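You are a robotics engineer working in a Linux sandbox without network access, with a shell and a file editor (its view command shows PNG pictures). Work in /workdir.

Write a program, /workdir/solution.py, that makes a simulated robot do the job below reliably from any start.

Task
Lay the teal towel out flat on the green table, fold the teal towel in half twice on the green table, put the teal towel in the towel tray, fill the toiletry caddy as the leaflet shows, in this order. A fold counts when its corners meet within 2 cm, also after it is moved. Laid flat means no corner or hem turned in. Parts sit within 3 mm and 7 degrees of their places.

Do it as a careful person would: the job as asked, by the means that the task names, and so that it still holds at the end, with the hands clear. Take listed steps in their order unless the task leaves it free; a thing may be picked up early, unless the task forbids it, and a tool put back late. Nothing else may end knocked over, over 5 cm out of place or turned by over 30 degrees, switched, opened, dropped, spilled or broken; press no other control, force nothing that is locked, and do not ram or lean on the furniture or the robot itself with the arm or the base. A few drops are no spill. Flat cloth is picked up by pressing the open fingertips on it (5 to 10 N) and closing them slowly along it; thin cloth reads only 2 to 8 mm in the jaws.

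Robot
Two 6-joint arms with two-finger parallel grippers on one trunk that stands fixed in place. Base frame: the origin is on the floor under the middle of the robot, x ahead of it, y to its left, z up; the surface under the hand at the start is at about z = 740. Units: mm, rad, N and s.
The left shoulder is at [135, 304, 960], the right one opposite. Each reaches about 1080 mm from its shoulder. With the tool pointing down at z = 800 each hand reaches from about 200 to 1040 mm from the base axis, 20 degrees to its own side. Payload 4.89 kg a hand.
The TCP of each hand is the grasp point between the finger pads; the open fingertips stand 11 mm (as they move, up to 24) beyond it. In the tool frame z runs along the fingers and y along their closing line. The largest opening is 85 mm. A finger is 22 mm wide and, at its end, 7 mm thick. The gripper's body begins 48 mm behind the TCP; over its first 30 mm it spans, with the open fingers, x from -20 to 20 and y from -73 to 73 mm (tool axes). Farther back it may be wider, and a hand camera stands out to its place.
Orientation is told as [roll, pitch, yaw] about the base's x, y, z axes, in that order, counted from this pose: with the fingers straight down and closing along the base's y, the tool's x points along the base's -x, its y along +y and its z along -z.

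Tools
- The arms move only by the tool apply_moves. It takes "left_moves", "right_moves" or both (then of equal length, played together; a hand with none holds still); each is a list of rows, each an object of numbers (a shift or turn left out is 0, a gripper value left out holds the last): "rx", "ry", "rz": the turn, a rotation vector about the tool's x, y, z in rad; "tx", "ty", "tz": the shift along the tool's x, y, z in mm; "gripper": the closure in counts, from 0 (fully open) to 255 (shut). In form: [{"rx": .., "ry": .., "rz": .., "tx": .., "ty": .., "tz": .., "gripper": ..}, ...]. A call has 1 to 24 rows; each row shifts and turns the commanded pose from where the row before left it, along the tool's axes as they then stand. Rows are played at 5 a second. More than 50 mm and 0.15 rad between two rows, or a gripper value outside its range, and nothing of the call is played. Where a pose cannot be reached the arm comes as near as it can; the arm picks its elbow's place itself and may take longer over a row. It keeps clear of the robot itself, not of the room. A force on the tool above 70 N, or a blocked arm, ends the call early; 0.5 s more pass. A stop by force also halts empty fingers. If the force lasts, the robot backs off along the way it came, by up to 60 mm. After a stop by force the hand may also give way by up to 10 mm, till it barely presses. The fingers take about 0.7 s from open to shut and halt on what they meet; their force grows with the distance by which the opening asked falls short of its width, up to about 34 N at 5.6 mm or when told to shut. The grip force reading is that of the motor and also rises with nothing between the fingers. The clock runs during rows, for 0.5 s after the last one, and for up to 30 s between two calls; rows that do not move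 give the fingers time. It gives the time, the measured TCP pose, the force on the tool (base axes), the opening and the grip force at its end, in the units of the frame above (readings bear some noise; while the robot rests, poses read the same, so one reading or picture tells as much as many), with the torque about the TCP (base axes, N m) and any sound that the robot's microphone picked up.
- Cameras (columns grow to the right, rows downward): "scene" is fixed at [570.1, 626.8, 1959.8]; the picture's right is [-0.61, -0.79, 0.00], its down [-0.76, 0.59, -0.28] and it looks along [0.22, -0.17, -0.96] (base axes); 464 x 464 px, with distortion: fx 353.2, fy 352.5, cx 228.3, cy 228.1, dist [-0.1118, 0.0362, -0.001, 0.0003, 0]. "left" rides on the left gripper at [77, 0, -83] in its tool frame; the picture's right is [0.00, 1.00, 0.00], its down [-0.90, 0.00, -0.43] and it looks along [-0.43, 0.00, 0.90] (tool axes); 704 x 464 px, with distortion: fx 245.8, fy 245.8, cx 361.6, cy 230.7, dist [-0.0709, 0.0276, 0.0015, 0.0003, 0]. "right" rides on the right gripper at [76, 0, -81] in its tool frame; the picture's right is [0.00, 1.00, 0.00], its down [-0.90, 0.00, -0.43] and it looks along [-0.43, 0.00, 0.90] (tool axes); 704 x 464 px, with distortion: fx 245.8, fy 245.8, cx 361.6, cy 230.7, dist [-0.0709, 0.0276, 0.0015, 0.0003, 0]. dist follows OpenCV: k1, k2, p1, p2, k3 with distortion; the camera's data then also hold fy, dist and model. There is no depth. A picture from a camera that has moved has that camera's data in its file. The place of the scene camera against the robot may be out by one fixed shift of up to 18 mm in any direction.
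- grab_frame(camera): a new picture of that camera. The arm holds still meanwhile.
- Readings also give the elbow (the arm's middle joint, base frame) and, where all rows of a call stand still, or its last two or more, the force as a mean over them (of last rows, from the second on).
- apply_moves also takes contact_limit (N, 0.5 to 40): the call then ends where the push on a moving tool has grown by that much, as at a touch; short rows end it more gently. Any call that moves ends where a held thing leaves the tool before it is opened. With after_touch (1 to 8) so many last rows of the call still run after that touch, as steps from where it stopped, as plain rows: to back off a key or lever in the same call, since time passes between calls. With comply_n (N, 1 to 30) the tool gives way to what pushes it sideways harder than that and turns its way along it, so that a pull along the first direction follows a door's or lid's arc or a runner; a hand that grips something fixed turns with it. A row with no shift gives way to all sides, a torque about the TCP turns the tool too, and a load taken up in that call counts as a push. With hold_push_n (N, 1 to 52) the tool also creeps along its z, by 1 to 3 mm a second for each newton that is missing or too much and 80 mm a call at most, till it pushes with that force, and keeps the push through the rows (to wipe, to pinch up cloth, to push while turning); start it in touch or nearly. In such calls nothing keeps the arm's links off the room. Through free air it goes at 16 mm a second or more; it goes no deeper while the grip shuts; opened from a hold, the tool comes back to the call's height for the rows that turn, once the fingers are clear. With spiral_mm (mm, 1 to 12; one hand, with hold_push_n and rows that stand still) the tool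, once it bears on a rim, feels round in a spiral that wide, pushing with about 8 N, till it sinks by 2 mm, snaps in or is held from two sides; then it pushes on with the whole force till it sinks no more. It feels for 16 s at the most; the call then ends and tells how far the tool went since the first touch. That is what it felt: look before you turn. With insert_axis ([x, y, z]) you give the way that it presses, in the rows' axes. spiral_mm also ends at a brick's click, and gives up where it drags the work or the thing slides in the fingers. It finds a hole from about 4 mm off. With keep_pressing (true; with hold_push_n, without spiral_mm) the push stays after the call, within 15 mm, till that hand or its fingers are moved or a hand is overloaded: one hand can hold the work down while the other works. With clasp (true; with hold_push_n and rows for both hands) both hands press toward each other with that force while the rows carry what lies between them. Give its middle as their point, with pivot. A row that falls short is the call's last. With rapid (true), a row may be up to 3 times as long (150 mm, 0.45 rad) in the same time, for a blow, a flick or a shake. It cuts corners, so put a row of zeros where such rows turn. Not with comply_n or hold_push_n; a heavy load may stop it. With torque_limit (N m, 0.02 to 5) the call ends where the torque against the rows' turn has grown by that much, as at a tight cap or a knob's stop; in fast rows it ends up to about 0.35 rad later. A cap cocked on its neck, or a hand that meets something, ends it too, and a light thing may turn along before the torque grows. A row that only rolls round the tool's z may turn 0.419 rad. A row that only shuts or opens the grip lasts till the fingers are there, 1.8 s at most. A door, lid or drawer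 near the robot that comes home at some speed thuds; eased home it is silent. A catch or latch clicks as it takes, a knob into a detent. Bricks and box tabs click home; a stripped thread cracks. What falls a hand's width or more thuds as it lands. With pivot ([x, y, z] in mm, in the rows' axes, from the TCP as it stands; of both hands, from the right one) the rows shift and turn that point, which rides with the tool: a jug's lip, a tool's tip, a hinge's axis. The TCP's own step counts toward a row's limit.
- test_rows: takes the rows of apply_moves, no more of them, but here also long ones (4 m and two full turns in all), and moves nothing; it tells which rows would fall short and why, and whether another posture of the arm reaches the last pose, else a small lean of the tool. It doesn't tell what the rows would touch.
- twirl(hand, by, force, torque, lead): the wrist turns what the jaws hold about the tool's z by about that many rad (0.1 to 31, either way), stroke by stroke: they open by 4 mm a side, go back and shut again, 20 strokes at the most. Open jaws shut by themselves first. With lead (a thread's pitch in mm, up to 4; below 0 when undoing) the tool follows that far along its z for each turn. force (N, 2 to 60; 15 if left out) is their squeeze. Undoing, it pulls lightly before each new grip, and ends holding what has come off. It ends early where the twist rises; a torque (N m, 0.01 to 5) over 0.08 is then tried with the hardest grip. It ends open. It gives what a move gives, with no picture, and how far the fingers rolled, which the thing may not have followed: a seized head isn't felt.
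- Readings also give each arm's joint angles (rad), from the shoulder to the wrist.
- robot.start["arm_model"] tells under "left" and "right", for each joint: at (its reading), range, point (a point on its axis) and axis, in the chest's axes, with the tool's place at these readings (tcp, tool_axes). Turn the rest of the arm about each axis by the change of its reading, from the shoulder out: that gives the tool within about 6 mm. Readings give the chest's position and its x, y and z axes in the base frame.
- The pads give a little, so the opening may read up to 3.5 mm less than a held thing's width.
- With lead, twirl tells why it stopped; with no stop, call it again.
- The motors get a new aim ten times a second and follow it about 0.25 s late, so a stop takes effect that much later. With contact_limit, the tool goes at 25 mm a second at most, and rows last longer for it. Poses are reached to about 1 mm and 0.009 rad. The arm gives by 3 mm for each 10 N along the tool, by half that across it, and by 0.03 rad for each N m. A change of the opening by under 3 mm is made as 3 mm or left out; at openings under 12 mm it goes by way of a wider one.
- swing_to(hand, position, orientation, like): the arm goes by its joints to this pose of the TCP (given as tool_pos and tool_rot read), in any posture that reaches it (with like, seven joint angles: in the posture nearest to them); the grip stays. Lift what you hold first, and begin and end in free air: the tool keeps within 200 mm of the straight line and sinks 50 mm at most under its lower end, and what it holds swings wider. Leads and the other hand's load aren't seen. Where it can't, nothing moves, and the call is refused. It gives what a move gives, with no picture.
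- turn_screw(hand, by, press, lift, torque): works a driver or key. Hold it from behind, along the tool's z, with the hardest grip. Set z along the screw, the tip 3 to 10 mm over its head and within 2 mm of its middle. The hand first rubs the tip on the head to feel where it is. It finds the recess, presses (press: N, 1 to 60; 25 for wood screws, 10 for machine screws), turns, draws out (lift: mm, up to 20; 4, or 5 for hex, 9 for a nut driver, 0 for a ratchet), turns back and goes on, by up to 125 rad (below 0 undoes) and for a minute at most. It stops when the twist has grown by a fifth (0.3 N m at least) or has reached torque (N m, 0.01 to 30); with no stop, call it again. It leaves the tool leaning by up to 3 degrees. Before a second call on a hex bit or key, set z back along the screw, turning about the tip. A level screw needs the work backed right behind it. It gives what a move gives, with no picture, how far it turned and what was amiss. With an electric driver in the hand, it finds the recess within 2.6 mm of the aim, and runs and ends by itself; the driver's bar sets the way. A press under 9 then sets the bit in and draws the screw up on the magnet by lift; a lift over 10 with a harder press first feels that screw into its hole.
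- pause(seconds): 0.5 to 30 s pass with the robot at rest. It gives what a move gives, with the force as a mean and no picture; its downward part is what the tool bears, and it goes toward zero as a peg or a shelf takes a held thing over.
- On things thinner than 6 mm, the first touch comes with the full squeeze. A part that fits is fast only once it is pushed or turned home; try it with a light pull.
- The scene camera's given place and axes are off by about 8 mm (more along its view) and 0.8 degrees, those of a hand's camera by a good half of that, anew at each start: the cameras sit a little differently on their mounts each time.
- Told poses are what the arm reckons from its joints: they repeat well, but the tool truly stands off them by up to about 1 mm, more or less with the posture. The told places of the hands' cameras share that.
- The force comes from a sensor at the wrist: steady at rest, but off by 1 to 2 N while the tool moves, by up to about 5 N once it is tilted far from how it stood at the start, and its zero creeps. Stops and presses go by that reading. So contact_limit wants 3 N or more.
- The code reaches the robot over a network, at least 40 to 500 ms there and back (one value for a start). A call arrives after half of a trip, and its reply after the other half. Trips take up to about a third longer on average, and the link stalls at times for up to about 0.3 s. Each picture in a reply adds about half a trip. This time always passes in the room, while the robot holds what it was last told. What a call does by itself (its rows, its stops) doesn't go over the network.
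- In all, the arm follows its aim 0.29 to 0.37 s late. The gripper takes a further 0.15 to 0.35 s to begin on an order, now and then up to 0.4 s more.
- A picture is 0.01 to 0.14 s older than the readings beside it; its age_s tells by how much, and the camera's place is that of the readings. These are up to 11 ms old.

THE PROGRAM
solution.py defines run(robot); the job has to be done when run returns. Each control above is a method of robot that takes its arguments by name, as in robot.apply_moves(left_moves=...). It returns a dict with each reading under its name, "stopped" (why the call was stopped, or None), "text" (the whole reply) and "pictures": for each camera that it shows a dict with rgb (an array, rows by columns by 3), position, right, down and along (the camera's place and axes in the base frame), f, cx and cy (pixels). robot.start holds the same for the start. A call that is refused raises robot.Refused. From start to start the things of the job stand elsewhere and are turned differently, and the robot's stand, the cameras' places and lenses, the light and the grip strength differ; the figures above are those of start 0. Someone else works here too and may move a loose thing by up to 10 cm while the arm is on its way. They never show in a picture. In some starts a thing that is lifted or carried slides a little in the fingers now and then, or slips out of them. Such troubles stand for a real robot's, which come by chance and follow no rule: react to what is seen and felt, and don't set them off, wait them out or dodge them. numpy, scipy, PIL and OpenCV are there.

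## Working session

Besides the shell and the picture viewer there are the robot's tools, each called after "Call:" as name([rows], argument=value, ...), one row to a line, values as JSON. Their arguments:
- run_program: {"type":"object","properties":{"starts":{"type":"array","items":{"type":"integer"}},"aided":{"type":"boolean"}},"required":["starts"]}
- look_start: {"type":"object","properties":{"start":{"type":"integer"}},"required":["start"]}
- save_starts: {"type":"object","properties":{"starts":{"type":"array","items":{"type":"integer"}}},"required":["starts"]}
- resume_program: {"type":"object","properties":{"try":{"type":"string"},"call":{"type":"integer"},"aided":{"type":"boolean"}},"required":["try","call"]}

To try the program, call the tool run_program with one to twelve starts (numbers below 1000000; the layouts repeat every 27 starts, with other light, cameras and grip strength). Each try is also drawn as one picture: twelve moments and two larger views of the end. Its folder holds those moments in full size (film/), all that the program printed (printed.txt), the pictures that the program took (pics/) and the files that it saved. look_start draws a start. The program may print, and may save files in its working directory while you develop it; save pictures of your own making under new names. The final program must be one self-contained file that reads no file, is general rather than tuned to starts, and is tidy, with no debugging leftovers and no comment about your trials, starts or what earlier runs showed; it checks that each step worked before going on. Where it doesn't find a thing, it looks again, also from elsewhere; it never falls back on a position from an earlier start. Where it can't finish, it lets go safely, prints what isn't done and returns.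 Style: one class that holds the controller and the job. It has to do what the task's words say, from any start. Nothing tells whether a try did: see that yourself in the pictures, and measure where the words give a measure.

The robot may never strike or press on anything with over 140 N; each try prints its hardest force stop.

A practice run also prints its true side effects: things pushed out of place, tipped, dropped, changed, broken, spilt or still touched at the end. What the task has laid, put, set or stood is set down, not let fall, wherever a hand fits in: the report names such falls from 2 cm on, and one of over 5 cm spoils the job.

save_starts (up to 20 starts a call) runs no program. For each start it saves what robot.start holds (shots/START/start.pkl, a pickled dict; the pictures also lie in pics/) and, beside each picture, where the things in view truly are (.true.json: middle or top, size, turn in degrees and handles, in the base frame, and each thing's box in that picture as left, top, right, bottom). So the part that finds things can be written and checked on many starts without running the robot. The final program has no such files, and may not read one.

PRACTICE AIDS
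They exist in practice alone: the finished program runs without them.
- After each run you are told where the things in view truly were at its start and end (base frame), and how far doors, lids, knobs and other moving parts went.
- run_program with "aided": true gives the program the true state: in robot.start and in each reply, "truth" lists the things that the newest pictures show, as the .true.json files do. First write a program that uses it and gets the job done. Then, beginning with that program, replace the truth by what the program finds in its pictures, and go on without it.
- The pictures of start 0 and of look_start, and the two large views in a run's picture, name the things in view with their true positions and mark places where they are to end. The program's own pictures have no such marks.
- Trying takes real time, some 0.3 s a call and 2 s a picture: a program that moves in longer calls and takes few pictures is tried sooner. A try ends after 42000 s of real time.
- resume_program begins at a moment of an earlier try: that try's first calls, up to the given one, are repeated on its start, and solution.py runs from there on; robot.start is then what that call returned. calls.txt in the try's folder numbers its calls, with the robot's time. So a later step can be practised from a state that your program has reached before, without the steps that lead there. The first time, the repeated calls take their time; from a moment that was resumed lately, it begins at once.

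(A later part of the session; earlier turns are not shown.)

```bash
cd /workdir; sed -n 260,520p src/30_towel.py; cat src/35_job.py src/90_run.py
```

```text
        One finger has to stand on the cloth and the other beside it, and a hand that leans has to set down both.
        The right hand rather has its camera toward its base: from there its wrist can turn either way.
        """
        straight, options = azimuth(hand, self.world(corner.point)), []
        for turn in (np.arange(-PI, PI, PI / 24) if hand == 'left' else np.r_[-.45:.5:.15, PI + .1:PI + .5:.15]):
            askew = wrap(self.heading - straight - turn - PI / 2 - bearing(corner.inward), PI)
            depth, aside = (np.interp(abs(askew), (0, PI / 4, PI / 2), values) for values in ((INSET, 20, 29), (0, 4, 14)))
            point = corner.point + turned((depth, -math.copysign(aside, askew)), bearing(corner.inward))
            pose = aim(hand, self.world(point), straight + turn, straight + wrap(turn, PI))
            lean = norm(pose[1][:2, 2])
            if lean < .56 and abs(posture(hand, *pose)[2]) < MAX_WRIST and point[1] > 14:
                options.append((abs(abs(askew) - skew) + 2 * lean + (hand == 'right' and turn > 1), turn, pose))
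        return next((pose for *_, pose in sorted(options) if self.fits(pose)), None)

    def first_corner(self, shape, skip):
        """Where to take a crumpled towel: at a sharp corner near the robot, else far out on its rim."""
        centre = shape.line.mean(0)
        options = sorted((corner for corner in shape.corners if corner.flaw < 8), key=lambda corner: corner.flaw + corner.point[1] / 40)
        for point in sorted(shape.line[::30], key=lambda point: -norm(point - centre)):
            inward = unit(bearing(centre - point))
            options.append(Corner(point + 20 * inward, inward, None))
        usable = list(itertools.islice((corner for corner in options if self.corner_grip('left', corner, 0)), skip + 1))
        if not usable:
            raise RuntimeError('there is no room for taking the towel')
        return usable[skip % len(usable)]

    def lay_tail(self, inward):
        """Lift the towel by the left hand and draw it out along the table; gives the corner that trails and its distance.

        If that corner does not come to lie open, the towel is laid on its other face.
        """
        spot = np.array([self.lane_edge(100) + 22, 90, .5])
        side = math.copysign(PI / 2, math.sin(coordinates('left', *self.pose('left'))[3] - self.heading + bearing(inward)))

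        def held(ahead, height, aside=0):
            tip = self.world(placed(spot, (ahead, aside)), height)
            return {'left': aim('left', tip, self.heading - spot[2] + side, azimuth('left', tip))}

        self.shift(['left'], 110 * UP, step=30, rest=0)
        for side in (side, -side):
            self.carry(held(200, 380), held(130, 580), held(-20, 590), step=30, rest=5)
            self.carry(held(-20, 505), held(420, 170), held(380, 170, -110), step=22, rest=0)
            self.move({'right': outward('right', self.world(spot[:2] - (20, 0), 150), .45)}, opening=85, rest=2)
            shape = trace(share([self.look('right')], ['teal'], self.world(MAP, 3)) > .55)
            corner = shape and min(shape.corners, key=lambda corner: corner.point @ unit(spot[2]), default=None)
            if corner and corner.flaw < 10:
                return corner, norm(np.r_[placed(spot, (420, 0)) - corner.point, 170])
            self.withdraw()
        raise RuntimeError("the towel's lowest corner did not come to lie open")

    def take_diagonal(self, corner, skew):
        """Get hold of two opposite corners; gives the distance between them.

        The lowest point of a hanging towel is a corner. It is laid on the table to be pinched up:
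        by the right hand if it lies about a diagonal away from the left hand, else by the left hand, which starts over.
        """
        for _ in range(3):
            grip = self.corner_grip('left', corner, skew)
            if not grip:
                break
            self.pinch({'left': grip})
            corner, width = self.lay_tail(corner.inward)
            grip = width > 405 and self.corner_grip('right', corner, PI / 4)
            if grip:
                self.pinch({'right': grip})
                return width
            self.withdraw()
            self.carry({'left': outward('left', self.world((20, 300), 150))}, {'left': outward('left', self.world((20, 300), 40))}, step=25)
            self.let_go(['left'])
            skew = PI / 4
        raise RuntimeError('no diagonal of the towel was found')

    def open_out(self, shape, attempt):
        """Get hold of a diagonal and draw the two corners that hang below it onto the table; go on with one of them."""
        width = self.take_diagonal(self.first_corner(shape, attempt // 2), attempt % 2 * PI / 4)
        roll = PI * (abs(posture('right', *self.pose('right'))[2]) < PI / 2)
        end = np.array([self.flat_spot()[0] + 35, 360, -.35])
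        self.shift(['right'], 165 * UP, step=25, rest=0)
        for path, rest in ((((250, 380),), 6), (((250, 290), (200, 230), (70, 115), (0, 55)), 1)):
            self.carry(*({'right': outward('right', self.world(placed(end, (0, -back)), height), .2, roll),
                          'left': outward('left', self.world(placed(end, (width + 5, -back)), height))} for back, height in path),
                       step=25, rest=rest)
        self.let_go(['left'])
        self.take_flap(end[:2] + (55, -235), roll)

    def take_flap(self, expected, roll):
        """With the left hand, take the corner that shares a short edge with the right hand's; then spread the towel.

        The right hand may hold either hem of its corner. It ends turned halfway, so that neither is wrapped round it.
        """
        corner, _ = self.corner_near(self.overview(expected + (40, -20), 300, 40), expected, 100)
        turn = bearing(corner.inward) - PI / 4
        right, left = self.tip('right')[:2], corner.point + turned((10, INSET), turn)
        grip = self.square(right, left, 0, PI / 2 - turn)['left']
        if not self.fits(grip, 3):
            raise RuntimeError('there is no room for taking the corner')
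        self.pinch({'left': grip})
        width = min(norm(self.tip('left') - self.tip('right')), 225)

        def held(offset, height, back):
            return {'right': outward('right', self.world(right + offset, height), .3, roll * (.5 + back / PI)),
                    'left': self.square(right, right + offset + width * unit(-back), height, back)['left']}

        self.carry({'left': self.square(right, left, 70, PI / 2 - turn)['left'], 'right': self.pose('right')},
                   held((20, -10), 200, .42 * PI), held((25, -70), 380, .2 * PI), held((20, -220), 460, 0), step=30, rest=0)
        self.spread(roll=roll / 2)

    # ------------------------------------------------------------ folding

    def lower_edge(self, expected, layers):
        """The corner toward u of the edge that lies on the table, and that edge's turn, as a spot."""
        corner, shape = self.corner_near([self.look()], expected[:2], 60, layers)
        offsets = turned(shape.line - corner.point, -expected[2])
        edge = shape.line[(offsets[:, 0] < -10) & (offsets[:, 0] > -200) & (np.abs(offsets[:, 1]) < 20)]
        return np.r_[corner.point, (bearing(straight_line(edge[edge[:, 0].argsort()])[1]) + expected[2]) / 2]

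    def fold_across(self, end):
        """First fold: take the near corners, draw the towel over the table's edge and bring them back onto its far end."""
        spot = self.fold_spot()
        width = self.take_end(*end)
        held = self.drape(spot, width)
        self.carry(held(285, 200), held(250, 175), held(215, 165), step=25, rest=2)
        spot = self.lower_edge(np.r_[placed(spot, (TOWEL_WIDTH, 0)), spot[2] + .02], 1)
        self.carry(*(self.square(*placed(spot, [(-17 - width, y), (-14, y)]), height, -spot[2])
                     for y, height in ((211, 159), (137, 149), (80, 106), (45, 64), (26, 24))), step=20, rest=2)
        self.let_go(HANDS)
        return placed(spot, (-TOWEL_WIDTH / 2, TOWEL_LENGTH / 4))

    def slide(self, point, offset):
        """Press lightly on the folded towel and slide it over the table."""
        def pressing(height):
            return aim('left', self.world(point, height), self.heading + PI / 2, 0)

        self.go(*pressing(90), opening=70, rest=0)
        self.go(*pressing(30), step=25)
        self.go(*pressing(-12), step=4, contact_limit=3.5, rest=0)
        self.shift(['left'], self.world(offset) - self.world((0, 0)), step=12, hold_push_n=3, rest=2)
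        self.shift(['left'], 90 * UP, step=25, rest=0)

    def sideways(self, point, height, degrees, lean):
        """The left hand pointing along a direction of the table, one finger under the other."""
        toward = self.heading - math.radians(degrees)
        axes = attitude(toward + PI / 2, lean * unit(toward))
        return {'left': (self.world(point, height) - TIP * axes[:, 2], axes)}

    def take_side(self, shape):
        """Take the side edge of the once folded towel; gives how far the left grip is from the hem.

        A pinch would shift the loose corners against each other, so they are slid over the table's edge and clamped.
        """
        near, far, other, _ = (corner.point for corner in self.rectangle(shape))
        length = norm(far - near)
        self.slide((near + other) / 2 + (0, 65), (0, -OVERHANG - near[1]))
        far, shape = self.corner_near(self.overview(near * (1, 0) + (50, 70), 270, 30), (far[0], length - OVERHANG), 30, 2)
        side = shape.line[(np.abs(shape.line[:, 0] - far.point[0]) < 40) & (np.abs(shape.line[:, 1] - 20) < 15)].mean(0)
        spot = np.r_[far.point, bearing(far.point - side) - PI / 2]
        back = (far.point[1] + 4) / math.cos(spot[2]) + 22 * math.tan(spot[2])
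        if not 12 < length - back < 36:
            raise RuntimeError('the towel did not slide as far as it should')
        grip = placed(spot, (22, -back))
        self.move(self.sideways(grip - (0, 45), 150, 85, .9), self.sideways(grip - (4, 45), 13, 85, 1.2), opening=85, rest=0)
        self.move(self.sideways(grip, 10, 85, 1.2), step=15)
        self.set_fingers(['left'], 0)
        self.pinch({'right': outward('right', self.world(placed(spot, (12, -33)), 6), .22, PI / 2 - .1)}, 40)
        if self.opening('left') < 4 or self.opening('right') < 5:
            raise RuntimeError('the fingers caught only one layer')
        return length - back

    def fold_along(self, shape):
        """Second fold: take the side edge, turn the towel in the air, draw it over the table's edge and fold it."""
        u = self.lane_edge(215) + 36
        inset = self.take_side(shape)
        right = self.tip('right')[:2]
        width = norm(self.tip('left')[:2] - right) - 3

        def held(at, height, back=0.0, degrees=140, lean=.7, nearer=0, lower=0):
            left = at + turned((math.sqrt(width ** 2 - nearer ** 2 - lower ** 2), -nearer), -back)
            return {'right': self.square(at, left, height, back, .3)['right'], **self.sideways(left, height - lower, degrees, lean)}

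        clear = right[0] + 75 - self.strain('right', right + (75, 0), 1045)
        self.carry(held(right + (30, 0), 70, PI / 2, 88, 1.15), step=20, rest=0)
        self.carry(held((clear, right[1]), 200, .45 * PI, 97, 1.0), held((clear, right[1] - 40), 305, .3 * PI, 120, .9),
                   held((u, -45), 310, 0, 150, .9, lower=20), step=30, rest=4)
        self.carry(*(held((u, v), height, nearer=nearer, lower=20 - nearer) for v, height, nearer in (
            (-45, 230, 0), (45, 215, 2), (115, 195, 5), (255, 120, 14), (200, 112, 12))),
            held((u, 158), 110, 0, 148, .75, 10, 6), step=22, rest=2)
        spot = self.lower_edge(np.array([u + width + inset, 48, 0]), 2)
        self.carry(*(held(placed(spot, (-inset - width, y)), height, -spot[2], degrees, lean, nearer) for y, height, degrees, lean, nearer in (
            (110, 104, 148, .75, 8), (72, 79, 155, .8, 9), (50, 53, 162, .85, 10), (38, 32, 165, .85, 12))), step=20, rest=2)
        self.set_fingers(['left'], 30)
        self.shift(['left'], -60 * self.pose('left')[1][:, 2] - 12 * UP, step=15, rest=0)
        self.let_go(HANDS)
        return placed(spot, (-TOWEL_LENGTH / 4, TOWEL_WIDTH / 4))

    # ------------------------------------------------------------ into the tray

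    def find_tray(self):
        """The tray's middle and its turn, counted so that its short side runs about along u; None if it is not seen."""
        colours = set(PALETTE) - {'table', 'grey'}
        for centre in ((300, 210), (380, 210), (300, 120), (300, 320)):
            views = self.overview(np.array(centre), 380)
            low, high = (share(views, colours, self.world(MAP, height)) > .5 for height in (0, TRAY_HEIGHT))
            patch = largest(ndimage.binary_opening(low & high & (MAP[..., 0] > 0) & (np.abs(MAP[..., 1] - 250) < 246), iterations=3))
            if patch.any():
                middle, sides, degrees = cv2.minAreaRect(MAP[patch].astype(np.float32))
                if norm(np.sort(sides) - TRAY_INSIDE - 12) < 20:
                    return np.r_[middle, wrap(math.radians(degrees + 90 * (sides[0] > sides[1])), PI)]
        return None

    def take_stack(self, shape):
        """Slide the folded towel's loose corners over the table's edge, scoop them up, clamp them and lift the towel."""
        corner = self.rectangle(shape)[2].point
        self.slide(corner + (-95, 65), (0, -46 - corner[1]))
        corner = self.corner_near(self.overview(corner * (1, 0) + (-40, 0), 240, 30), (corner[0], -42), 50, 3)[0].point

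        def held(ahead, height):
            return self.sideways((corner[0] - 42, -1) + ahead * unit(math.radians(142)), height, 142, 1.2)

        self.move(held(-80, 140), held(-100, -4), opening=85)
        self.move(held(0, -4), held(0, 35), step=15)
        self.set_fingers(['left'], 0)
        self.carry(held(10, 80), held(55, 160), held(70, 245), step=20)

    def put_in_tray(self, shape):
        """Lay the folded towel into the tray, drawing it from as far out as the arm reaches toward the near corner."""
        tray = self.find_tray()
        if tray is None:
            raise RuntimeError('the towel tray was not found')
        self.take_stack(shape)
        degrees = math.degrees(tray[2]) + 50
        aside = np.clip(degrees - math.degrees(self.heading - azimuth('left', self.world(tray[:2]))), -15, 15)

        def held(ahead, height, far=1.0):
            point = placed(tray, (-92, -122)) + (55 + ahead) * unit(math.radians(degrees))
            return self.sideways(point, height, degrees - far * aside, .95 + .25 * far)

        run = next(run for run in range(260, -260, -5) if posture('left', *held(run, 215)['left'])[0] < MAX_STRETCH)
        way = [held(.55 * run, 150, .8), held(.22 * run, 98, .4), held(0, 48, 0)]
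        if self.variant // 2 == 0:
            self.carry(held(run, 235), step=30, rest=6)
            self.carry(held(run, 208), *way, step=12, rest=2)
        else:
            pace = 48 if self.variant // 2 == 1 else 85
            self.carry(held(run - 2 * pace, 235), held(run - 2 * pace, 228), step=30, rest=6)
            self.carry(held(run - pace, 228), held(run, 224), held(run - 5, 195), held(.78 * run, 172, .9), way[0], held(.38 * run, 124, .6), way[1],
                       held(.1 * run, 72, .2), way[2], step=pace + 1, rest=2, **({'rapid': True} if pace > 50 else {}))
        self.set_fingers(['left'], 26)
        self.move(held(-65, 58, 0), held(-80, 140, 0), step=12)
        return tray[:2]

    # ------------------------------------------------------------ the towel's part of the job

    def lies_in_tray(self, shape):
        tray = self.find_tray() if self.room(shape.line).min() < 0 else None
        return tray is not None and outside(turned(shape.line - tray[:2], -tray[2]), TRAY_INSIDE).max() < 6

    def do_towel(self, rounds=24):
        """Look at the towel and take the step that its state calls for, till it lies folded in the tray."""
        folds, lays, mishaps = 0, 0, 0
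        for _ in range(rounds):
            shape = self.see_towel(*self.towel_view)
            self.towel_view = WHOLE_LANE
            if folds and not self.is_folded(shape, FOLDED_SIZES[folds]):
                shape = self.see_towel(shape.line.mean(0), 420, 2 * folds)
                if not self.is_folded(shape, FOLDED_SIZES[folds]):
                    folds = 0
                    continue
            if folds == 2 and self.lies_in_tray(shape):
                return
            end = self.free_end(shape)
            try:
                if folds == 2 and self.room(shape.line).min() > 0:
                    self.towel_view = self.put_in_tray(shape), 300, 5
                elif folds == 1:
                    self.towel_view, folds = (self.fold_along(shape), 260, 4), 2
                elif end and self.is_flat(shape):
                    self.towel_view, folds, lays = (self.fold_across(end), 330, 2), 1, 0
                elif end and lays < 3:
                    lays += 1
                    self.spread(self.take_end(*end))
                else:
                    folds, lays = 0, 0
                    self.open_out(shape, mishaps)
                mishaps = 0
            except RuntimeError as mishap:
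                print(mishap)
                mishaps += 1
                self.put_down()
        raise RuntimeError('the towel does not lie folded in its tray')


def run(robot):
    Housekeeper(robot).work()
```

```bash
cd /workdir; cat src/40_caddy.py; cat dev/mk.py; cat dev/lg.sh; cat dev/build.sh
```

```text
    # ------------------------------------------------------------ finding toiletries

    def find_part(self, views, part, centre, half, in_caddy=False):
        """A loose part's top as x, y, z, yaw and whether it lies on its side; None if it is not in the views."""
        pitch = 2.0 if half > 60 else 1.0
        cells = grid(centre, half, pitch)
        free = (self.on_table(cells)[..., 1] > 0) & (self.on_table(cells)[..., 1] < 520)
        for other in self.seated:
            free &= norm(cells - self.place_of(other)) > other.top[0] / 2 + 8
        over_caddy = outside(turned(cells - self.caddy[:2], -self.caddy[3]), CADDY_SIZE) < 0
        bases = [(self.table_z + BOARD_HEIGHT, ~over_caddy), (self.table_z, ~over_caddy)]
        bases += [(self.caddy[2], over_caddy), (self.caddy[2] - POCKET_DEPTH, over_caddy)] * in_caddy
        shapes = [(part.height, part.top, False)] + [(BOTTLE_WIDTH / 2, (BOTTLE_BODY, BOTTLE_WIDTH), True)] * (part in BOTTLES)
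        best = .15, None
        for (base, region), (height, size, lying) in itertools.product(bases, shapes):
            score, yaws = match(self.part_area(views, part, raised(cells, base + height), lying), size, pitch)
            score *= free & region
            for _ in range(2):
                cell = np.unravel_index(score.argmax(), score.shape)
                if score[cell] < best[0]:
                    break
                guess = np.r_[cells[cell], base + height, yaws[cell]]
                fitted, agreement = fit_outline(views, flat_model(*outline(size)), guess, (4, 4, .15, .1), (pitch + .7, 1.5, 1),
                                                far_side=not lying)
                merit = score[cell] * agreement / (1 + ((fitted[2] - guess[2]) / 4) ** 2)
                if agreement > .4 and merit > best[0]:
                    best = merit, (np.r_[fitted[:2], guess[2], fitted[3]], lying)
                score[norm(cells - cells[cell]) < 25] = 0
        return best[1]

    @staticmethod
    def part_area(views, part, points, lying):
        """How much a level grid of points looks like the top of a part."""
        pitch = points[0, 1, 0] - points[0, 0, 0]
        if part in BOTTLES and not lying:
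            shoulder = cv2.GaussianBlur(share(views, [part.colour], points - 20 * UP), (0, 0), 10 / pitch)
            return share(views, ['white'], points) * np.minimum(5 * shoulder, 1)
        area = share(views, [part.colour], points)
        if lying or part.colour == 'terracotta':
            area = cv2.morphologyEx(area, cv2.MORPH_CLOSE, cv2.getStructuringElement(cv2.MORPH_ELLIPSE, (int(36 / pitch) | 1,) * 2))
        return area

    def place_of(self, part):
        return self.caddy[:2] + turned(part.place, self.caddy[3])

    def survey(self, attempt=0):
        """Look over the board from three sides and note where the loose parts are; later attempts look wider."""
        self.rise()
        views = [self.look_at(self.world(self.board + np.multiply(offset, 1 + attempt / 2)), 320, turn)
                 for offset, turn in (((0, -50), -1.2), ((0, 0), .3), ((-60, 20), 1.9), ((110, 0), 1.0))[:3 + (attempt > 0)]]
        self.track_caddy(views)
        self.last_seen = {}
        for part in PARTS:
            found = part not in self.seated and self.find_part(views, part, self.world(self.board)[:2], 330 + 50 * attempt, attempt > 1)
            if found:
                self.last_seen[part] = found

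    def rise(self, height=150):
        climb = self.table_z + height - self.pose('left')[0][2]
        if climb > 0:
            self.shift(['left'], climb * UP, rest=0)

    def circle(self, xy, count, height=150):
        """Pictures with the upright, open hand over one point, at evenly spread turns of the wrist."""
        self.rise(height)
        position = raised(xy, self.table_z + height)
        first = math.copysign(PI - PI / count, posture('left', *self.pose('left'))[2])
        views = []
        for turn in np.linspace(first, -first, count):
            self.go(position, attitude(posture('left', position, TOOL_DOWN)[1] + turn), opening=85, rest=2)
            views.append(self.look())
        return views

    def inspect(self, part):
        """Find a part and look at it from all round; gives its pose, whether it lies, and the views."""
        for attempt in range(5):
            if part not in self.last_seen:
                self.survey(attempt)
            if part not in self.last_seen:
                continue
            pose, _ = self.last_seen.pop(part)
            views = self.circle(pose[:2], 4 if part in BOTTLES else 3)
            found = self.find_part(views, part, pose[:2], 50, attempt > 1)
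            if found:
                self.last_seen[part] = found
                if norm(found[0][:2] - pose[:2]) < 15:
                    return (*found, views)
        raise RuntimeError(f'the {part.name} was not found')

    @staticmethod
    def label_facing(part, pose, views):
        """The bearing of the pale label on a standing bottle."""
        around = np.radians(np.arange(360))
        heights = pose[2] - part.height + np.r_[24:42:2, 12:18:2, 48:54:2]
        surface = raised(np.tile(pose[:2] + BOTTLE_WIDTH / 2 * unit(around), (len(heights), 1, 1)), heights[:, None])
        pale, weights = [], []
        for view in views:
            tint = sample(view, view['tint'], surface)[..., :2]
            pale.append(norm(tint[:9].mean(0) - tint[9:].mean(0)))
            weights.append(np.maximum(np.cos(around - bearing(view['position'] - pose[:3])) - .45, 1e-3) ** 2 * np.isfinite(pale[-1]))
        pale = (np.nan_to_num(pale) * weights).sum(0) / (np.sum(weights, 0) + 1e-9)
        beyond = np.abs(wrap(around[:, None] - around)) - LABEL_HALF_ANGLE
        return around[(-np.sign(beyond) * (np.exp(-(beyond / .15) ** 2) + .1) @ pale).argmax()]

    # ------------------------------------------------------------ handling toiletries

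    def gap_to_others(self, part, points, height):
        """The least gap between points and the things other than a part that reach over a height."""
        gaps = [outside(turned(points - at[:2], -at[3]), (90, 30) if lying else other.foot or other.top).min()
                for other, (at, lying) in self.last_seen.items() if other is not part and at[2] + 15 * lying > height]
        gaps += [norm(points - self.place_of(other)).min() - other.top[0] / 2 for other in self.seated]
        if self.caddy[2] > height:
            gaps.append(outside(turned(points - self.caddy[:2], -self.caddy[3]), CADDY_SIZE).min())
        return min(gaps + [200])

    def free_place(self, part):
        """A clear place on the near part of the table, to stand a part on."""
        places = [(u, v) for u in range(-140, 0, 20) for v in (100, 150)]
        return self.world(max(places, key=lambda place: min(
            self.room(np.array(place)), self.gap_to_others(part, self.world([place])[:, :2], 0), 100) - place[1] / 10))[:2]

    def choose_yaws(self, part, pose, facing):
        """The room for the fingers, the tool's yaw for taking a part, and its yaw against the caddy for setting it down."""
        fingers = np.array([(x, y * (part.top[0] / 2 + 15)) for x in (-11, 0, 11) for y in (-1, 1)])
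        plans = []
        for pick in (pose[3] + np.array([PI / 2, -PI / 2]) if len(part.top) == 2 else np.arange(0, 2 * PI, PI / 12)):
            room = min(self.gap_to_others(part, pose[:2] + turned(fingers, pick), pose[2] - part.hold - 3), 12)
            if facing is None:
                puts = [PI / 2, -PI / 2] + [PI / 2 - .3, PI / 2 + .3] * (len(part.top) == 1)
            else:
                puts = [pick - facing - PI / 2]
            for put in puts:
                if self.can_turn_to(pose[:2], pick) and self.can_turn_to(self.place_of(part), self.caddy[3] + put):
                    plans.append((room - abs(wrap(put - PI / 2)) - .2 * abs(wrap(self.caddy[3] + put - pick)), room, pick, put))
        return max(plans)[1:]

    def settle(self, point, axes, drop):
        """Bring the point that lies a drop below the TCP to a place, as nearly as the arm can."""
        for _ in range(3):
            self.go(point - drop * axes[:, 2], axes, step=20, rest=2)
            position, now = self.pose('left')
            if norm((point - position - drop * now[:, 2])[:2]) < .35:
                break

    def take(self, part, pose, yaw, width):
        """Grip a standing part by its top; False if it has moved meanwhile or is not held."""
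        axes = attitude(yaw)
        self.go(raised(pose[:2], self.pose('left')[0][2]), axes, opening=width + 14, rest=0)
        self.settle(pose[:3] + 14 * UP, axes, fingertip(width))
        again, agreement = fit_outline([self.look()], flat_model(*outline(part.top)), pose, (4, 4, .1, .1), (2, 1.2), far_side=True)
        if agreement < .35 or norm(again[:2] - pose[:2]) > 2.5:
            return False
        if not self.shift(['left'], -(14 + part.hold) * UP, step=5, contact_limit=6):
            return False
        self.set_fingers(['left'], width - 5)
        return self.holds(width)

    def holds(self, width):
        return width - 4 < self.opening('left') < width + 3 and self.reading['left_gripper_force'] > 5

    def release(self, width):
        self.set_fingers(['left'], min(width + 9, 85))
        self.shift(['left'], -22 * self.pose('left')[1][:, 2], step=8, rest=0)

    def seat(self, part, axes, drop, offset):
        """Lower a held part into its place; True if it went all the way.

        Feeling round shakes the caddy, so it is kept for a part that a straight push does not bring in.
        """
        floor = self.caddy[2] - POCKET_DEPTH + part.seat

        def short():
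            return self.pose('left')[0][2] - drop - floor > 3

        self.settle(raised(self.place_of(part), floor + 16) - offset * axes[:, 0], axes, drop)
        self.shift(['left'], -18 * UP, step=2, contact_limit=4)
        for search in ({}, {'spiral_mm': 3}):
            if short() and self.holds(part.top[0]):
                self.play({'left': [{}] * 5}, hold_push_n=8, **search)
        return not short()

    def put_in(self, part):
        """One try at moving a part to its place in the caddy.

        What does not go in is stood on the table, and so is a part that can only be taken by its other sides.
        """
        pose, lying, views = self.inspect(part)
        if lying:
            return self.stand_up(part, pose, views)
        room, pick, put = self.choose_yaws(part, pose, self.label_facing(part, pose, views) if part in BOTTLES else None)
        width, looks = part.top[0], ((0, 0), (0, -30))
        if room < 1.5 and len(part.top) == 2:
            width, looks, pick = part.top[1], (), pose[3] + PI * (not self.can_turn_to(pose[:2], pose[3]))
        del self.last_seen[part]
        if not self.take(part, pose, pick, width):
            return self.release(width + 7)
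        position = self.pose('left')[0]
        drop, offset = position[2] - pose[2] + part.height, (pose[:3] - position) @ attitude(pick)[:, 0]
        height = self.table_z + 106 + drop
        self.go(raised(pose[:2], height), attitude(pick), step=25, rest=0)
        for aside in looks:
            if not self.holds(width):
                break
            self.go(raised(self.place_of(part) + turned(aside, self.caddy[3]), height), attitude(self.caddy[3] + put), step=30, rest=2)
            if self.track_caddy([self.look(load=part)]) and self.holds(width):
                self.go(raised(self.place_of(part), height), attitude(self.caddy[3] + put), rest=0)
                if self.seat(part, attitude(self.caddy[3] + put), drop, offset):
                    self.seated.add(part)
                    return self.release(width)
                self.rise(height - self.table_z)
        if self.holds(width):
            place = self.free_place(part)
            self.set_down(place, self.pose('left')[1], drop * UP)
            self.last_seen[part] = np.r_[place, self.table_z + part.height, pose[3]], False
        self.release(width + 7)

    def set_down(self, xy, axes, over_foot):
        """Stand the held part on the table; over_foot leads from its foot to the TCP."""
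        position = raised(xy, self.table_z) + over_foot
        self.move({'left': (position + 110 * UP, axes)}, {'left': (position + 14 * UP, axes)}, step=25)
        self.shift(['left'], -20 * UP, step=2, contact_limit=3.5)

    def stand_up(self, part, pose, views):
        """Take a lying bottle across its body and stand it on the table, the hand level and beyond the table's edge."""
        del self.last_seen[part]
        ends = [grid(pose[:2] + side * (BOTTLE_BODY / 2 + 8) * unit(pose[3]), 5, 1) for side in (1, -1)]
        cap = pose[3] + PI * np.argmax([share(views, ['white'], raised(end, pose[2] + 5)).mean() for end in ends])
        cap += next(aside for aside in (0, .1, -.1, .2, -.2, .3, -.3) if self.can_turn_to(pose[:2], cap + aside + PI))
        axes = attitude(cap + PI, -.15 * unit(cap))
        middle = pose[:3] + raised(8 * unit(cap), 0)
        self.go(middle - 110 * axes[:, 2], axes, opening=56, rest=0)
        self.go(middle - 50 * axes[:, 2], axes)
        if self.go(middle - 14 * axes[:, 2], axes, step=5, contact_limit=6):
            self.set_fingers(['left'], BOTTLE_WIDTH - 5)
            self.rise(170)
        if not self.holds(BOTTLE_WIDTH):
            return self.release(47)
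        place, toward = self.free_place(part), self.heading - PI / 2
        self.go(raised(place, self.table_z + 170), attitude(toward + PI), step=30, rest=0)
        axes = attitude(toward + PI, (PI / 2 - .15) * unit(toward))
        self.set_down(place, axes, (BOTTLE_BODY / 2 + 8) * UP - 14 * axes[:, 2])
        self.release(47)
        self.move({'left': (raised(place - 60 * unit(toward), self.table_z + 130), axes)},
                  {'left': (raised(place, self.table_z + 170), attitude(toward + PI))}, step=25, rest=0)
        self.last_seen[part] = np.r_[place, self.table_z + part.height, 0], False

    # ------------------------------------------------------------ the caddy's part of the job

    def misplaced(self):
        """The parts that are not to be seen in their places; the pot is judged by its lid."""
        views = self.circle(self.caddy[:2], 4, 190)
        self.track_caddy(views)
        wrong = set()
        for part in self.seated:
            expected = np.r_[self.place_of(part), self.caddy[2] - POCKET_DEPTH + part.seat + part.height, self.caddy[3]]
            fitted, agreement = fit_outline(views, flat_model(*outline(part.top)), expected, (4, 4, 1, .1), (2, 1.2), far_side=True)
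            covered = any(other.place == part.place and other.seat > part.seat for other in self.seated)
            if not covered and (agreement < .3 or norm(fitted[:2] - expected[:2]) > 4 or abs(fitted[2] - expected[2]) > 5):
                wrong.add(part)
        return wrong

    def do_caddy(self):
        """Put the parts in, in the leaflet's order, till all are seen in their places."""
        self.park('right')
        self.survey()
        for _ in range(3):
            for part in PARTS:
                for _ in range(5):
                    if part not in self.seated:
                        self.put_in(part)
                if part not in self.seated:
                    raise RuntimeError(f'the {part.name} did not go into its place')
            self.seated -= self.misplaced()
            if len(self.seated) == len(PARTS):
                return
        raise RuntimeError('not all toiletries are in their places')

    # ------------------------------------------------------------ the whole job

    def get_bearings(self):
        self.board = self.table_patch(self.find_table(), -1)
        self.calibrate('right')
        self.park('right')
        self.calibrate('left')
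        self.find_edge()
        self.survey()

    def clear_away(self):
        """Set down what the hands still hold and take them back."""
        if self.heading is not None and any(map(self.has_cloth, HANDS)):
            self.put_down()
        elif self.reading['left_gripper_force'] > 5 and self.opening('left') < 62:
            self.shift(['left'], (self.table_z - self.pose('left')[0][2]) * UP, step=5, contact_limit=4)
            self.release(self.opening('left'))
        for hand in HANDS:
            self.park(hand)

    def work(self):
        steps = [('finding the table and the caddy', self.get_bearings),
                 ('laying out, folding and putting away the towel', self.do_towel),
                 ('filling the caddy', self.do_caddy)]
        try:
            while steps:
                steps[0][1]()
                steps.pop(0)
        except (RuntimeError, ValueError, self.robot.Refused) as failure:
            print(f'Stopped: {failure}. Not done:', '; '.join(name for name, _ in steps))
        self.clear_away()
import sys,pickle
# usage: mk.py ROUNDS MODE start:variant ...   MODE t (towel) | f (full)
key=lambda n: round(sum(pickle.load(open(f'/workdir/shots/{n}/start.pkl','rb'))['left_tool_pos']),1)
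var={key(a.split(':')[0]):int(a.split(':')[1]) for a in sys.argv[3:]}
open('/workdir/dev/r4.py','w').write(f'''def run(robot):
    k=DevT(Spy(robot)); k.variant=next((v for c,v in {var}.items() if abs(sum(robot.start['left_tool_pos'])-c)<.4),0); print('RESULT variant',k.variant); k.setup()
    try:
        k.do_towel({sys.argv[1]}); print('RESULT towel done t%d'%k.robot.time)
        if {sys.argv[2]=='f'}: k.do_caddy()
        print('RESULT done t%d'%k.robot.time)
    except RuntimeError as e: print('FAILED',e)
    k.clear_away()
''')
print(var)
#!/bin/bash
grep -v "caddy\|force on the tool\|flatspot\|hardest\|stops so far" /workdir/runs/$1/log.txt | sed 's/ open [0-9.]*//; s/ top [0-9]*//; s/^\(#[0-9]*\) t[0-9]* /\1 /' | cut -c1-${2:-130}
#!/bin/bash
cd /workdir; cat src/[0-8]*.py dev/tail1.py dev/tail2.py dev/$1.py > solution.py; python3 -m py_compile solution.py; python3 -m pyflakes solution.py 2>/dev/null
```

```bash
cd /workdir; cat dev/tail1.py dev/tail2.py; dev/lg.sh 032_start26 170
```

```text
# ======================= dev harness
import builtins
def print(*a):
    with open('log.txt','a') as f: builtins.print(*a,file=f)
    if str(a[0]).startswith(('RESULT','FAILED')): builtins.print(*a)
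np.set_printoptions(precision=1,suppress=True,linewidth=200)
NAMES=dict(zip([p.name for p in PARTS],['shampoo bottle','conditioner bottle','shower gel bottle','body lotion bottle','lip balm tin','cotton bud pot','soap dish','pot lid','lavender soap']))
class Spy:
    def __init__(s,r): s.r=r; s.start=r.start; s.truth={t['name']:t for t in r.start.get('truth') or []}; s.Refused=r.Refused; s.n=0; s.pics=0; s.was={}; s.watch=True; s.hard=''; s.time=0
    def __getattr__(s,name):
        def call(**kw):
            r=getattr(s.r,name)(**kw); s.n+=1; s.time=r.get('time',s.time)
            for t in r.get('truth') or []:
                s.truth[t['name']]=t
                if s.watch and t['name']!='teal towel' and ('centre' in t or 'top' in t):
                    t=dict(t,centre=t.get('centre',t.get('top')))
                    o=s.was.setdefault(t['name'],t)
                    if norm(np.subtract(t['centre'],o['centre']))>3: print('RESULT MOVED #%d'%s.n,t['name'],np.subtract(t['centre'],o['centre']).round().tolist()); s.was[t['name']]=t
            if 'left_tool_pos' in r:
                extra=[l for l in r['text'].split('chest axes')[-1].split('\n')[1:] if l and 'changed by as much' not in l and 'stops so far' not in l]
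                hard=[l for l in extra if 'hardest press' in l]; extra=[l for l in extra if 'hardest press' not in l]
                if hard and hard[0]!=s.hard: s.hard=hard[0]; print('RESULT #%d'%s.n,hard[0])
                if extra or (r['stopped'] and not kw.get('contact_limit')): print('    #%d'%s.n,str(r['stopped'])[:70],'|',' | '.join(extra)[:260])
            return r
        return call
_fit=fit_outline; LASTFIT=[None]
def fit_outline(*a,**k):
    r=_fit(*a,**k); LASTFIT[0]=r; return r
class Dev(Housekeeper):
    def T(s,n): return s.robot.truth.get(NAMES.get(n,n))
    def say(s,*a): print('#%d t%d'%(s.robot.n,s.robot.time),*a)
    def inspect(s,part):
        r=super().inspect(part); t=s.T(part.name)
        s.say('inspect',part.name,r[0],'lying' if r[1] else '', (np.r_[r[0][:2]-t['centre'][:2],r[0][2]-t['foot_top_z'][1]],t['yaw'],t['tilt']) if t else ''); return r
    def take(s,part,pose,yaw,width):
        r=super().take(part,pose,yaw,width); s.say(' take',r,'check',LASTFIT[0][0][:2]-pose[:2],'%.2f'%LASTFIT[0][1],'at',s.pose('left')[0]-pose[:3],'open',s.opening('left'),s.reading['left_gripper_force']); return r
    def settle(s,point,axes,drop):
        n=s.robot.n; super().settle(point,axes,drop); p,R=s.pose('left'); s.say('  settle',s.robot.n-n,point-p-drop*R[:,2])
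    def track_caddy(s,views):
        old=s.caddy.copy(); r=super().track_caddy(views); s.say('  caddy',r,'%.2f'%LASTFIT[0][1],(s.caddy-old)*[1,1,1,57.3]); return r
    def seat(s,part,axes,drop,offset):
        r=super().seat(part,axes,drop,offset); p,R=s.pose('left')
        s.say(' seat',r,'foot over caddy top %.1f'%(p[2]-drop-s.caddy[2]),'xy',(p+drop*R[:,2])[:2]-s.place_of(part),'F',s.reading['left_force'],'open',s.opening('left')); return r
    def report(s):
        c=s.T('toiletry caddy')
        if not c: return
        a=math.radians(c['yaw']); print('caddy',c['centre'],c['yaw'],c['tilt'])
        for p in PARTS:
            t=s.T(p.name); print('  %-15s'%p.name,turned(np.subtract(t['centre'][:2],c['centre'][:2]),-a)-p.place,t['foot_top_z'],'yaw',wrap(t['yaw']-c['yaw'],360),'tilt',t['tilt'])
def fmt(a): return '('+','.join('%d'%round(x) for x in np.ravel(a))+')'
class DevT(Dev):
    def tw(s,tag):
        t=s.T('teal towel')
        if not t: return s.say(tag)
        K=np.array(t['own_corners']); Q=np.c_[s.on_table(K),K[:,2]-740]
        s.say(tag,' '.join(fmt(q) for q in Q),'open',t['lies_open'],'top',int(t['top_z']-740))
        return Q
    def see_towel(s,*a,**k):
        r=super().see_towel(*a,**k); s.save(); s.tw('SEE'); print('      area %.3f'%(r.area/295/410),'box',fmt(np.sort(cv2.minAreaRect(r.line.astype(np.float32))[1])),'room %d'%s.room(r.line).min(),' '.join(fmt(c.point)+'f%.0f'%c.flaw for c in r.corners)); return r
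    def corner_near(s,views,point,*a):
        try: r=super().corner_near(views,point,*a)
        finally: s.tw('NEAR '+fmt(point))
        print('      found',r[0].point,'f%.0f'%r[0].flaw); return r
    def pinch(s,poses,*a,**k):
        try: super().pinch(poses,*a,**k)
        finally: s.say('pinch',*[h[0]+fmt(s.tip(h))+' o%.1f'%s.opening(h) for h in poses],'|',*['x%d l%.2f'%(wrap(math.degrees(s.heading-bearing(p[1][:,0])),360),norm(p[1][:2,2])) for p in poses.values()])
    def carry(s,*st,**k):
        try: super().carry(*st,**k)
        finally:
            e={h:s.pose(h)[0]-st[-1][h][0] for h in st[-1]}
            s.tw(' carry '+' '.join(h[0]+fmt(s.tip(h))+(' OFF'+fmt(e[h]) if norm(e[h])>6 else '')+(' F%d'%norm(s.reading[h+'_force']) if norm(s.reading[h+'_force'])>6 else '') for h in st[0])+' |')
    def lay_tail(s,*a):
        r=super().lay_tail(*a); c=r[0]; s.say('tail',fmt(c.point),'f%.0f'%c.flaw,'in %.0f'%math.degrees(bearing(c.inward)),'d %.0f'%r[1]); return r
    def do_caddy(s):
        s.robot.watch=False; super().do_caddy()
    def calibrate(s,h):
        super().calibrate(h); s.say('cal',h,s.caddy*[1,1,1,57.3],s.mount[h]*[1,1,1,57.3,57.3,57.3],'%.2f'%LASTFIT[0][1])
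    def save(s):
        import pickle,zlib
        open('state.bin','wb').write(zlib.compress(pickle.dumps({k:({PARTS.index(p):x for p,x in v.items()} if k=='last_seen' else v) for k,v in s.__dict__.items() if k in('mount','tints','table_z','origin','heading','board','caddy','last_seen')})))
    def load(s,blob):
        import pickle,zlib,base64
        s.__dict__.update(pickle.loads(zlib.decompress(base64.b64decode(blob)))); s.last_seen={PARTS[i]:x for i,x in s.last_seen.items()}
    def slide(s,*a):
        s.tw(' preslide'); super().slide(*a); s.tw(' slid')
    def lower_edge(s,*a):
        r=super().lower_edge(*a); s.say('  lower',r*[1,1,57.3]); return r
    def take_side(s,*a):
        r=super().take_side(*a); s.tw(' side inset %.0f l%s o%.1f'%(r,fmt(s.tip('left')),s.opening('left'))); return r
    def label_facing(s,part,pose,views):
        r=super().label_facing(part,pose,views); t=s.T(part.name); s.say('  label err',t and '%.0f'%wrap(math.degrees(r)+90-t['yaw'],360)); return r
    def misplaced(s):
        r=super().misplaced(); print('RESULT misplaced',[p.name for p in r],'t%d'%s.robot.time); s.report(); return r
    def let_go(s,*a):
        super().let_go(*a); s.tw(' letgo')
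    def flat_spot(s):
        r=super().flat_spot(); s.say('  flatspot',r*[1,1,57.3]); return r
    def fold_spot(s):
        r=super().fold_spot(); s.say('  foldspot',r*[1,1,57.3]); return r
    def find_tray(s):
        r=super().find_tray(); t=s.T('towel tray inside'); s.say('tray',r if r is None else r*[1,1,57.3],t and (s.on_table(np.array(t['top'])),wrap(math.degrees(s.heading)-t['yaw'],180))); return r
    def gap(s,tag,pairs):
        Q=s.tw(tag)
        if Q is None: return
        if pairs==1:
            m=min(([(0,1),(3,2)],[(0,3),(1,2)]),key=lambda m:sum(norm(Q[i,:2]-Q[j,:2]) for i,j in m))
            out=sorted((Q[i,0],(Q[i]-Q[j])[:2]*np.sign(Q[i,2]-Q[j,2])) for i,j in m)
            print('RESULT',tag,'top-bottom',[o[1].round() .tolist() for o in out])
        else:
            Q=Q[Q[:,2].argsort()]; print('RESULT',tag,'max %.0f'%max(norm(a[:2]-b[:2]) for a in Q for b in Q),' '.join(fmt(q-Q[0]) for q in Q[1:]))
    def drape(s,*a):
        h=super().drape(*a); s.say('  drape',{n:np.round(c.cell_contents,1).tolist() for n,c in zip(h.__code__.co_freevars,h.__closure__) if n in('lead','width','roll')}); return h
    def is_flat(s,shape):
        r=super().is_flat(shape)
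        if r: print('RESULT flat t%d'%s.robot.time)
        return r
    def is_folded(s,shape,size):
        r=super().is_folded(shape,size); s.gap('fold%d %s box%s t%d'%(1+(size[0]<250),r,fmt(np.sort(cv2.minAreaRect(shape.line.astype(np.float32))[1])),s.robot.time),1+(size[0]<250)); return r
    def setup(k):
        k.get_bearings()
        t=k.T('green table'); k.say('table',k.on_table(np.array(t['top'])),'%.2f'%math.degrees(k.heading),'z %.1f'%k.table_z)
        k.say('parts',len(k.last_seen))
RESULT variant 2
#15 cal right [ 656.9  150.6  769.2 -135.4] [-1.1 -1.9  8.   0.   0.  -0.5] 0.94
#28 cal left [ 656.7  150.1  769.1 -135.3] [ 0.1 -2.9 -3.3  0.4  0.1  0. ] 0.97
#39 table [-19.6 422.4] 44.65 z 740.1
#39 parts 9
#43 SEE (60,301,3) (-77,244,2) (-139,281,9) (98,130,6)
      area 0.259 box (209,213) room 106 (12,99)f14 (-120,156)f22 (-135,279)f37 (-61,286)f24 (49,304)f23 (54,306)f20 (102,131)f5
#47 pinch l(88,141,3) o5.2 | x53 l0.00
#51  carry l(-213,80,590) | (-207,2,329) (-144,123,96) (-181,169,210) (-215,82,590)
#53  carry l(191,176,171) | (42,143,3) (-112,105,3) (-150,217,11) (187,179,171)
#56 tail (-139,96) f8 in 65 d 405
#59  carry l(223,149,56) OFF(37,250,16) | (48,146,3) (-93,104,3) (-109,224,14) (226,154,56)
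#61  letgo (48,146,3) (-93,104,3) (-109,224,14) (284,141,29)
#64 pinch l(-134,116,85) o35.1 | x107 l0.00
the fingers met something other than the towel
#73 SEE (48,146,3) (-93,104,3) (-109,224,14) (284,141,30)
      area 0.385 box (171,444) room -2 (-119,93)f8 (-150,160)f7 (-105,223)f8 (297,145)f38
#77 pinch l(-130,150,9) o4.4 | x-59 l0.00
#80  carry l(-213,79,590) | (-251,117,187) (-249,62,522) (-204,146,467) (-219,34,145)
#82  carry l(191,172,171) | (-124,215,3) (134,172,114) (237,240,44) (-111,86,4)
#87  carry l(-215,80,589) | (-171,28,185) (-172,70,518) (-246,7,463) (-177,115,143)
#89  carry l(130,266,206) OFF(18,-107,35) | (-37,81,3) (146,298,143) (34,343,87) (-161,164,5)
#91 tail (-161,166) f4 in -19 d 394
#93  carry l(20,300,116) OFF(0,0,76) | (-37,81,3) (62,278,55) (61,378,3) (-161,164,5)
#95  letgo (-37,81,3) (56,273,30) (61,378,3) (-161,164,5)
#99 pinch l(-140,157,131) o35.1 | x114 l0.00
the fingers met something other than the towel
#109 SEE (-37,81,3) (56,273,30) (61,378,3) (-161,164,5)
      area 0.400 box (196,356) room 82 (-107,57)f9 (-161,166)f4 (16,387)f16 (93,346)f25
#112 pinch l(-82,88,79) o35.6 | x-31 l0.00
the fingers met something other than the towel
#121 SEE (-37,81,3) (56,273,30) (61,378,3) (-161,164,5)
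      area 0.395 box (199,361) room 81 (-116,55)f10 (-163,164)f5 (4,384)f22 (79,359)f24 (109,193)f11
#125 pinch l(-89,92,6) o6.5 | x-76 l0.00
#128  carry l(-214,81,590) | (-239,165,492) (-152,61,173) (-249,111,203) (-257,82,523)
#130  carry l(191,175,171) | (173,272,82) (-47,107,3) (-80,222,3) (163,182,98)
#135  carry l(-214,80,589) | (-202,17,472) (-202,134,175) (-168,54,202) (-169,73,522)
#137  carry l(129,267,205) OFF(17,-109,35) | (174,214,90) (-172,167,6) (-54,124,30) (183,261,143)
#139 tail (-173,168) f5 in 3 d 404
#141  carry l(20,301,122) OFF(1,-1,82) | (62,226,44) (-171,167,6) (-53,124,30) (21,231,67)
#143  letgo (53,231,45) (-170,167,6) (-53,124,30) (-84,228,11)
#147 pinch l(-143,173,134) o35.1 | x137 l0.00
the fingers met something other than the towel
#157 SEE (53,231,45) (-170,167,6) (-53,124,30) (-84,228,11)
      area 0.375 box (222,283) room 72 (-43,118)f788 (-172,167)f5 (-89,334)f11 (108,303)f11 (109,224)f10
#161 pinch l(60,264,200) o35.6 | x-56 l0.00
the fingers met something other than the towel
#171 SEE (53,231,45) (-170,167,6) (-53,124,30) (-84,228,11)
      area 0.375 box (223,283) room 73 (-102,114)f26 (-172,167)f5 (-89,333)f10 (106,303)f12 (108,222)f10
#175 pinch l(58,267,193) o35.6 | x-11 l0.00
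the fingers met something other than the towel
#185 SEE (53,231,45) (-170,167,6) (-53,124,30) (-84,228,11)
      area 0.367 box (222,279) room 73 (-108,113)f28 (-84,121)f26 (-123,126)f74 (-172,166)f5 (-90,336)f10 (100,303)f12 (103,215)f9
#189 pinch l(15,308,141) o34.8 | x-22 l0.00
the fingers met something other than the towel
#199 SEE (53,231,45) (-170,167,6) (-53,124,30) (-84,228,11)
      area 0.367 box (222,279) room 73 (-104,112)f27 (-103,110)f24 (-127,125)f17 (-173,166)f5 (99,303)f13 (103,215)f9
#204 pinch l(26,297,160) o34.8 | x105 l0.00
the fingers met something other than the towel
#214 SEE (53,231,45) (-170,167,6) (-53,124,30) (-84,228,11)
      area 0.374 box (222,283) room 73 (-43,117)f68 (-171,168)f5 (106,305)f11 (108,223)f10
#217 pinch l(-99,154,93) o35.1 | x131 l0.00
the fingers met something other than the towel
FAILED the towel does not lie folded in its tray
```

```bash
cd /workdir; sed -n 8,40p runs/032_start26/log.txt | cut -c1-260; sed -n 52,66p runs/032_start26/calls.txt | cut -c1-400; ls runs/032_start26
```

```text
      area 0.259 box (209,213) room 106 (12,99)f14 (-120,156)f22 (-135,279)f37 (-61,286)f24 (49,304)f23 (54,306)f20 (102,131)f5
#47 t98 pinch l(88,141,3) o5.2 | x53 l0.00
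#51 t111  carry l(-213,80,590) | (-207,2,329) (-144,123,96) (-181,169,210) (-215,82,590) open 0.11 top 599
#53 t119  carry l(191,176,171) | (42,143,3) (-112,105,3) (-150,217,11) (187,179,171) open 0.32 top 180
#56 t126 tail (-139,96) f8 in 65 d 405
#59 t132  carry l(223,149,56) OFF(37,250,16) | (48,146,3) (-93,104,3) (-109,224,14) (226,154,56) open 0.36 top 65
#61 t135  letgo (48,146,3) (-93,104,3) (-109,224,14) (284,141,29) open 0.37 top 48
#64 t141 pinch l(-134,116,85) o35.1 | x107 l0.00
the fingers met something other than the towel
#73 t155 SEE (48,146,3) (-93,104,3) (-109,224,14) (284,141,30) open 0.37 top 48
      area 0.385 box (171,444) room -2 (-119,93)f8 (-150,160)f7 (-105,223)f8 (297,145)f38
#77 t168 pinch l(-130,150,9) o4.4 | x-59 l0.00
#80 t176  carry l(-213,79,590) | (-251,117,187) (-249,62,522) (-204,146,467) (-219,34,145) open 0.1 top 599
#82 t185  carry l(191,172,171) | (-124,215,3) (134,172,114) (237,240,44) (-111,86,4) open 0.34 top 179
#87 t198  carry l(-215,80,589) | (-171,28,185) (-172,70,518) (-246,7,463) (-177,115,143) open 0.11 top 597
#89 t205  carry l(130,266,206) OFF(18,-107,35) | (-37,81,3) (146,298,143) (34,343,87) (-161,164,5) open 0.35 top 213
#91 t206 tail (-161,166) f4 in -19 d 394
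#93 t211  carry l(20,300,116) OFF(0,0,76) | (-37,81,3) (62,278,55) (61,378,3) (-161,164,5) open 0.36 top 123
#95 t213  letgo (-37,81,3) (56,273,30) (61,378,3) (-161,164,5) open 0.39 top 41
#99 t219 pinch l(-140,157,131) o35.1 | x114 l0.00
the fingers met something other than the towel
#109 t230 SEE (-37,81,3) (56,273,30) (61,378,3) (-161,164,5) open 0.39 top 41
      area 0.400 box (196,356) room 82 (-107,57)f9 (-161,166)f4 (16,387)f16 (93,346)f25
#112 t237 pinch l(-82,88,79) o35.6 | x-31 l0.00
the fingers met something other than the towel
#121 t250 SEE (-37,81,3) (56,273,30) (61,378,3) (-161,164,5) open 0.39 top 41
      area 0.395 box (199,361) room 81 (-116,55)f10 (-163,164)f5 (4,384)f22 (79,359)f24 (109,193)f11
#125 t261 pinch l(-89,92,6) o6.5 | x-76 l0.00
#128 t269  carry l(-214,81,590) | (-239,165,492) (-152,61,173) (-249,111,203) (-257,82,523) open 0.11 top 603
#130 t277  carry l(191,175,171) | (173,272,82) (-47,107,3) (-80,222,3) (163,182,98) open 0.33 top 184
#135 t292  carry l(-214,80,589) | (-202,17,472) (-202,134,175) (-168,54,202) (-169,73,522) open 0.1 top 602
#137 t299  carry l(129,267,205) OFF(17,-109,35) | (174,214,90) (-172,167,6) (-54,124,30) (183,261,143) open 0.33 top 218
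#139 t300 tail (-173,168) f5 in 3 d 404
52 117.0 s apply_moves
53 119.9 s apply_moves
54 125.7 s apply_moves
55 126.8 s apply_moves
56 126.8 s grab_frame
57 128.0 s apply_moves
58 129.2 s apply_moves
59 132.7 s apply_moves
60 134.2 s apply_moves
61 135.7 s apply_moves
62 139.8 s apply_moves
63 140.9 s apply_moves
64 141.8 s apply_moves
65 143.1 s apply_moves
66 144.4 s apply_moves
calls.txt
film
film.png
log.txt
pics
printed.txt
solution.py
state.bin
```

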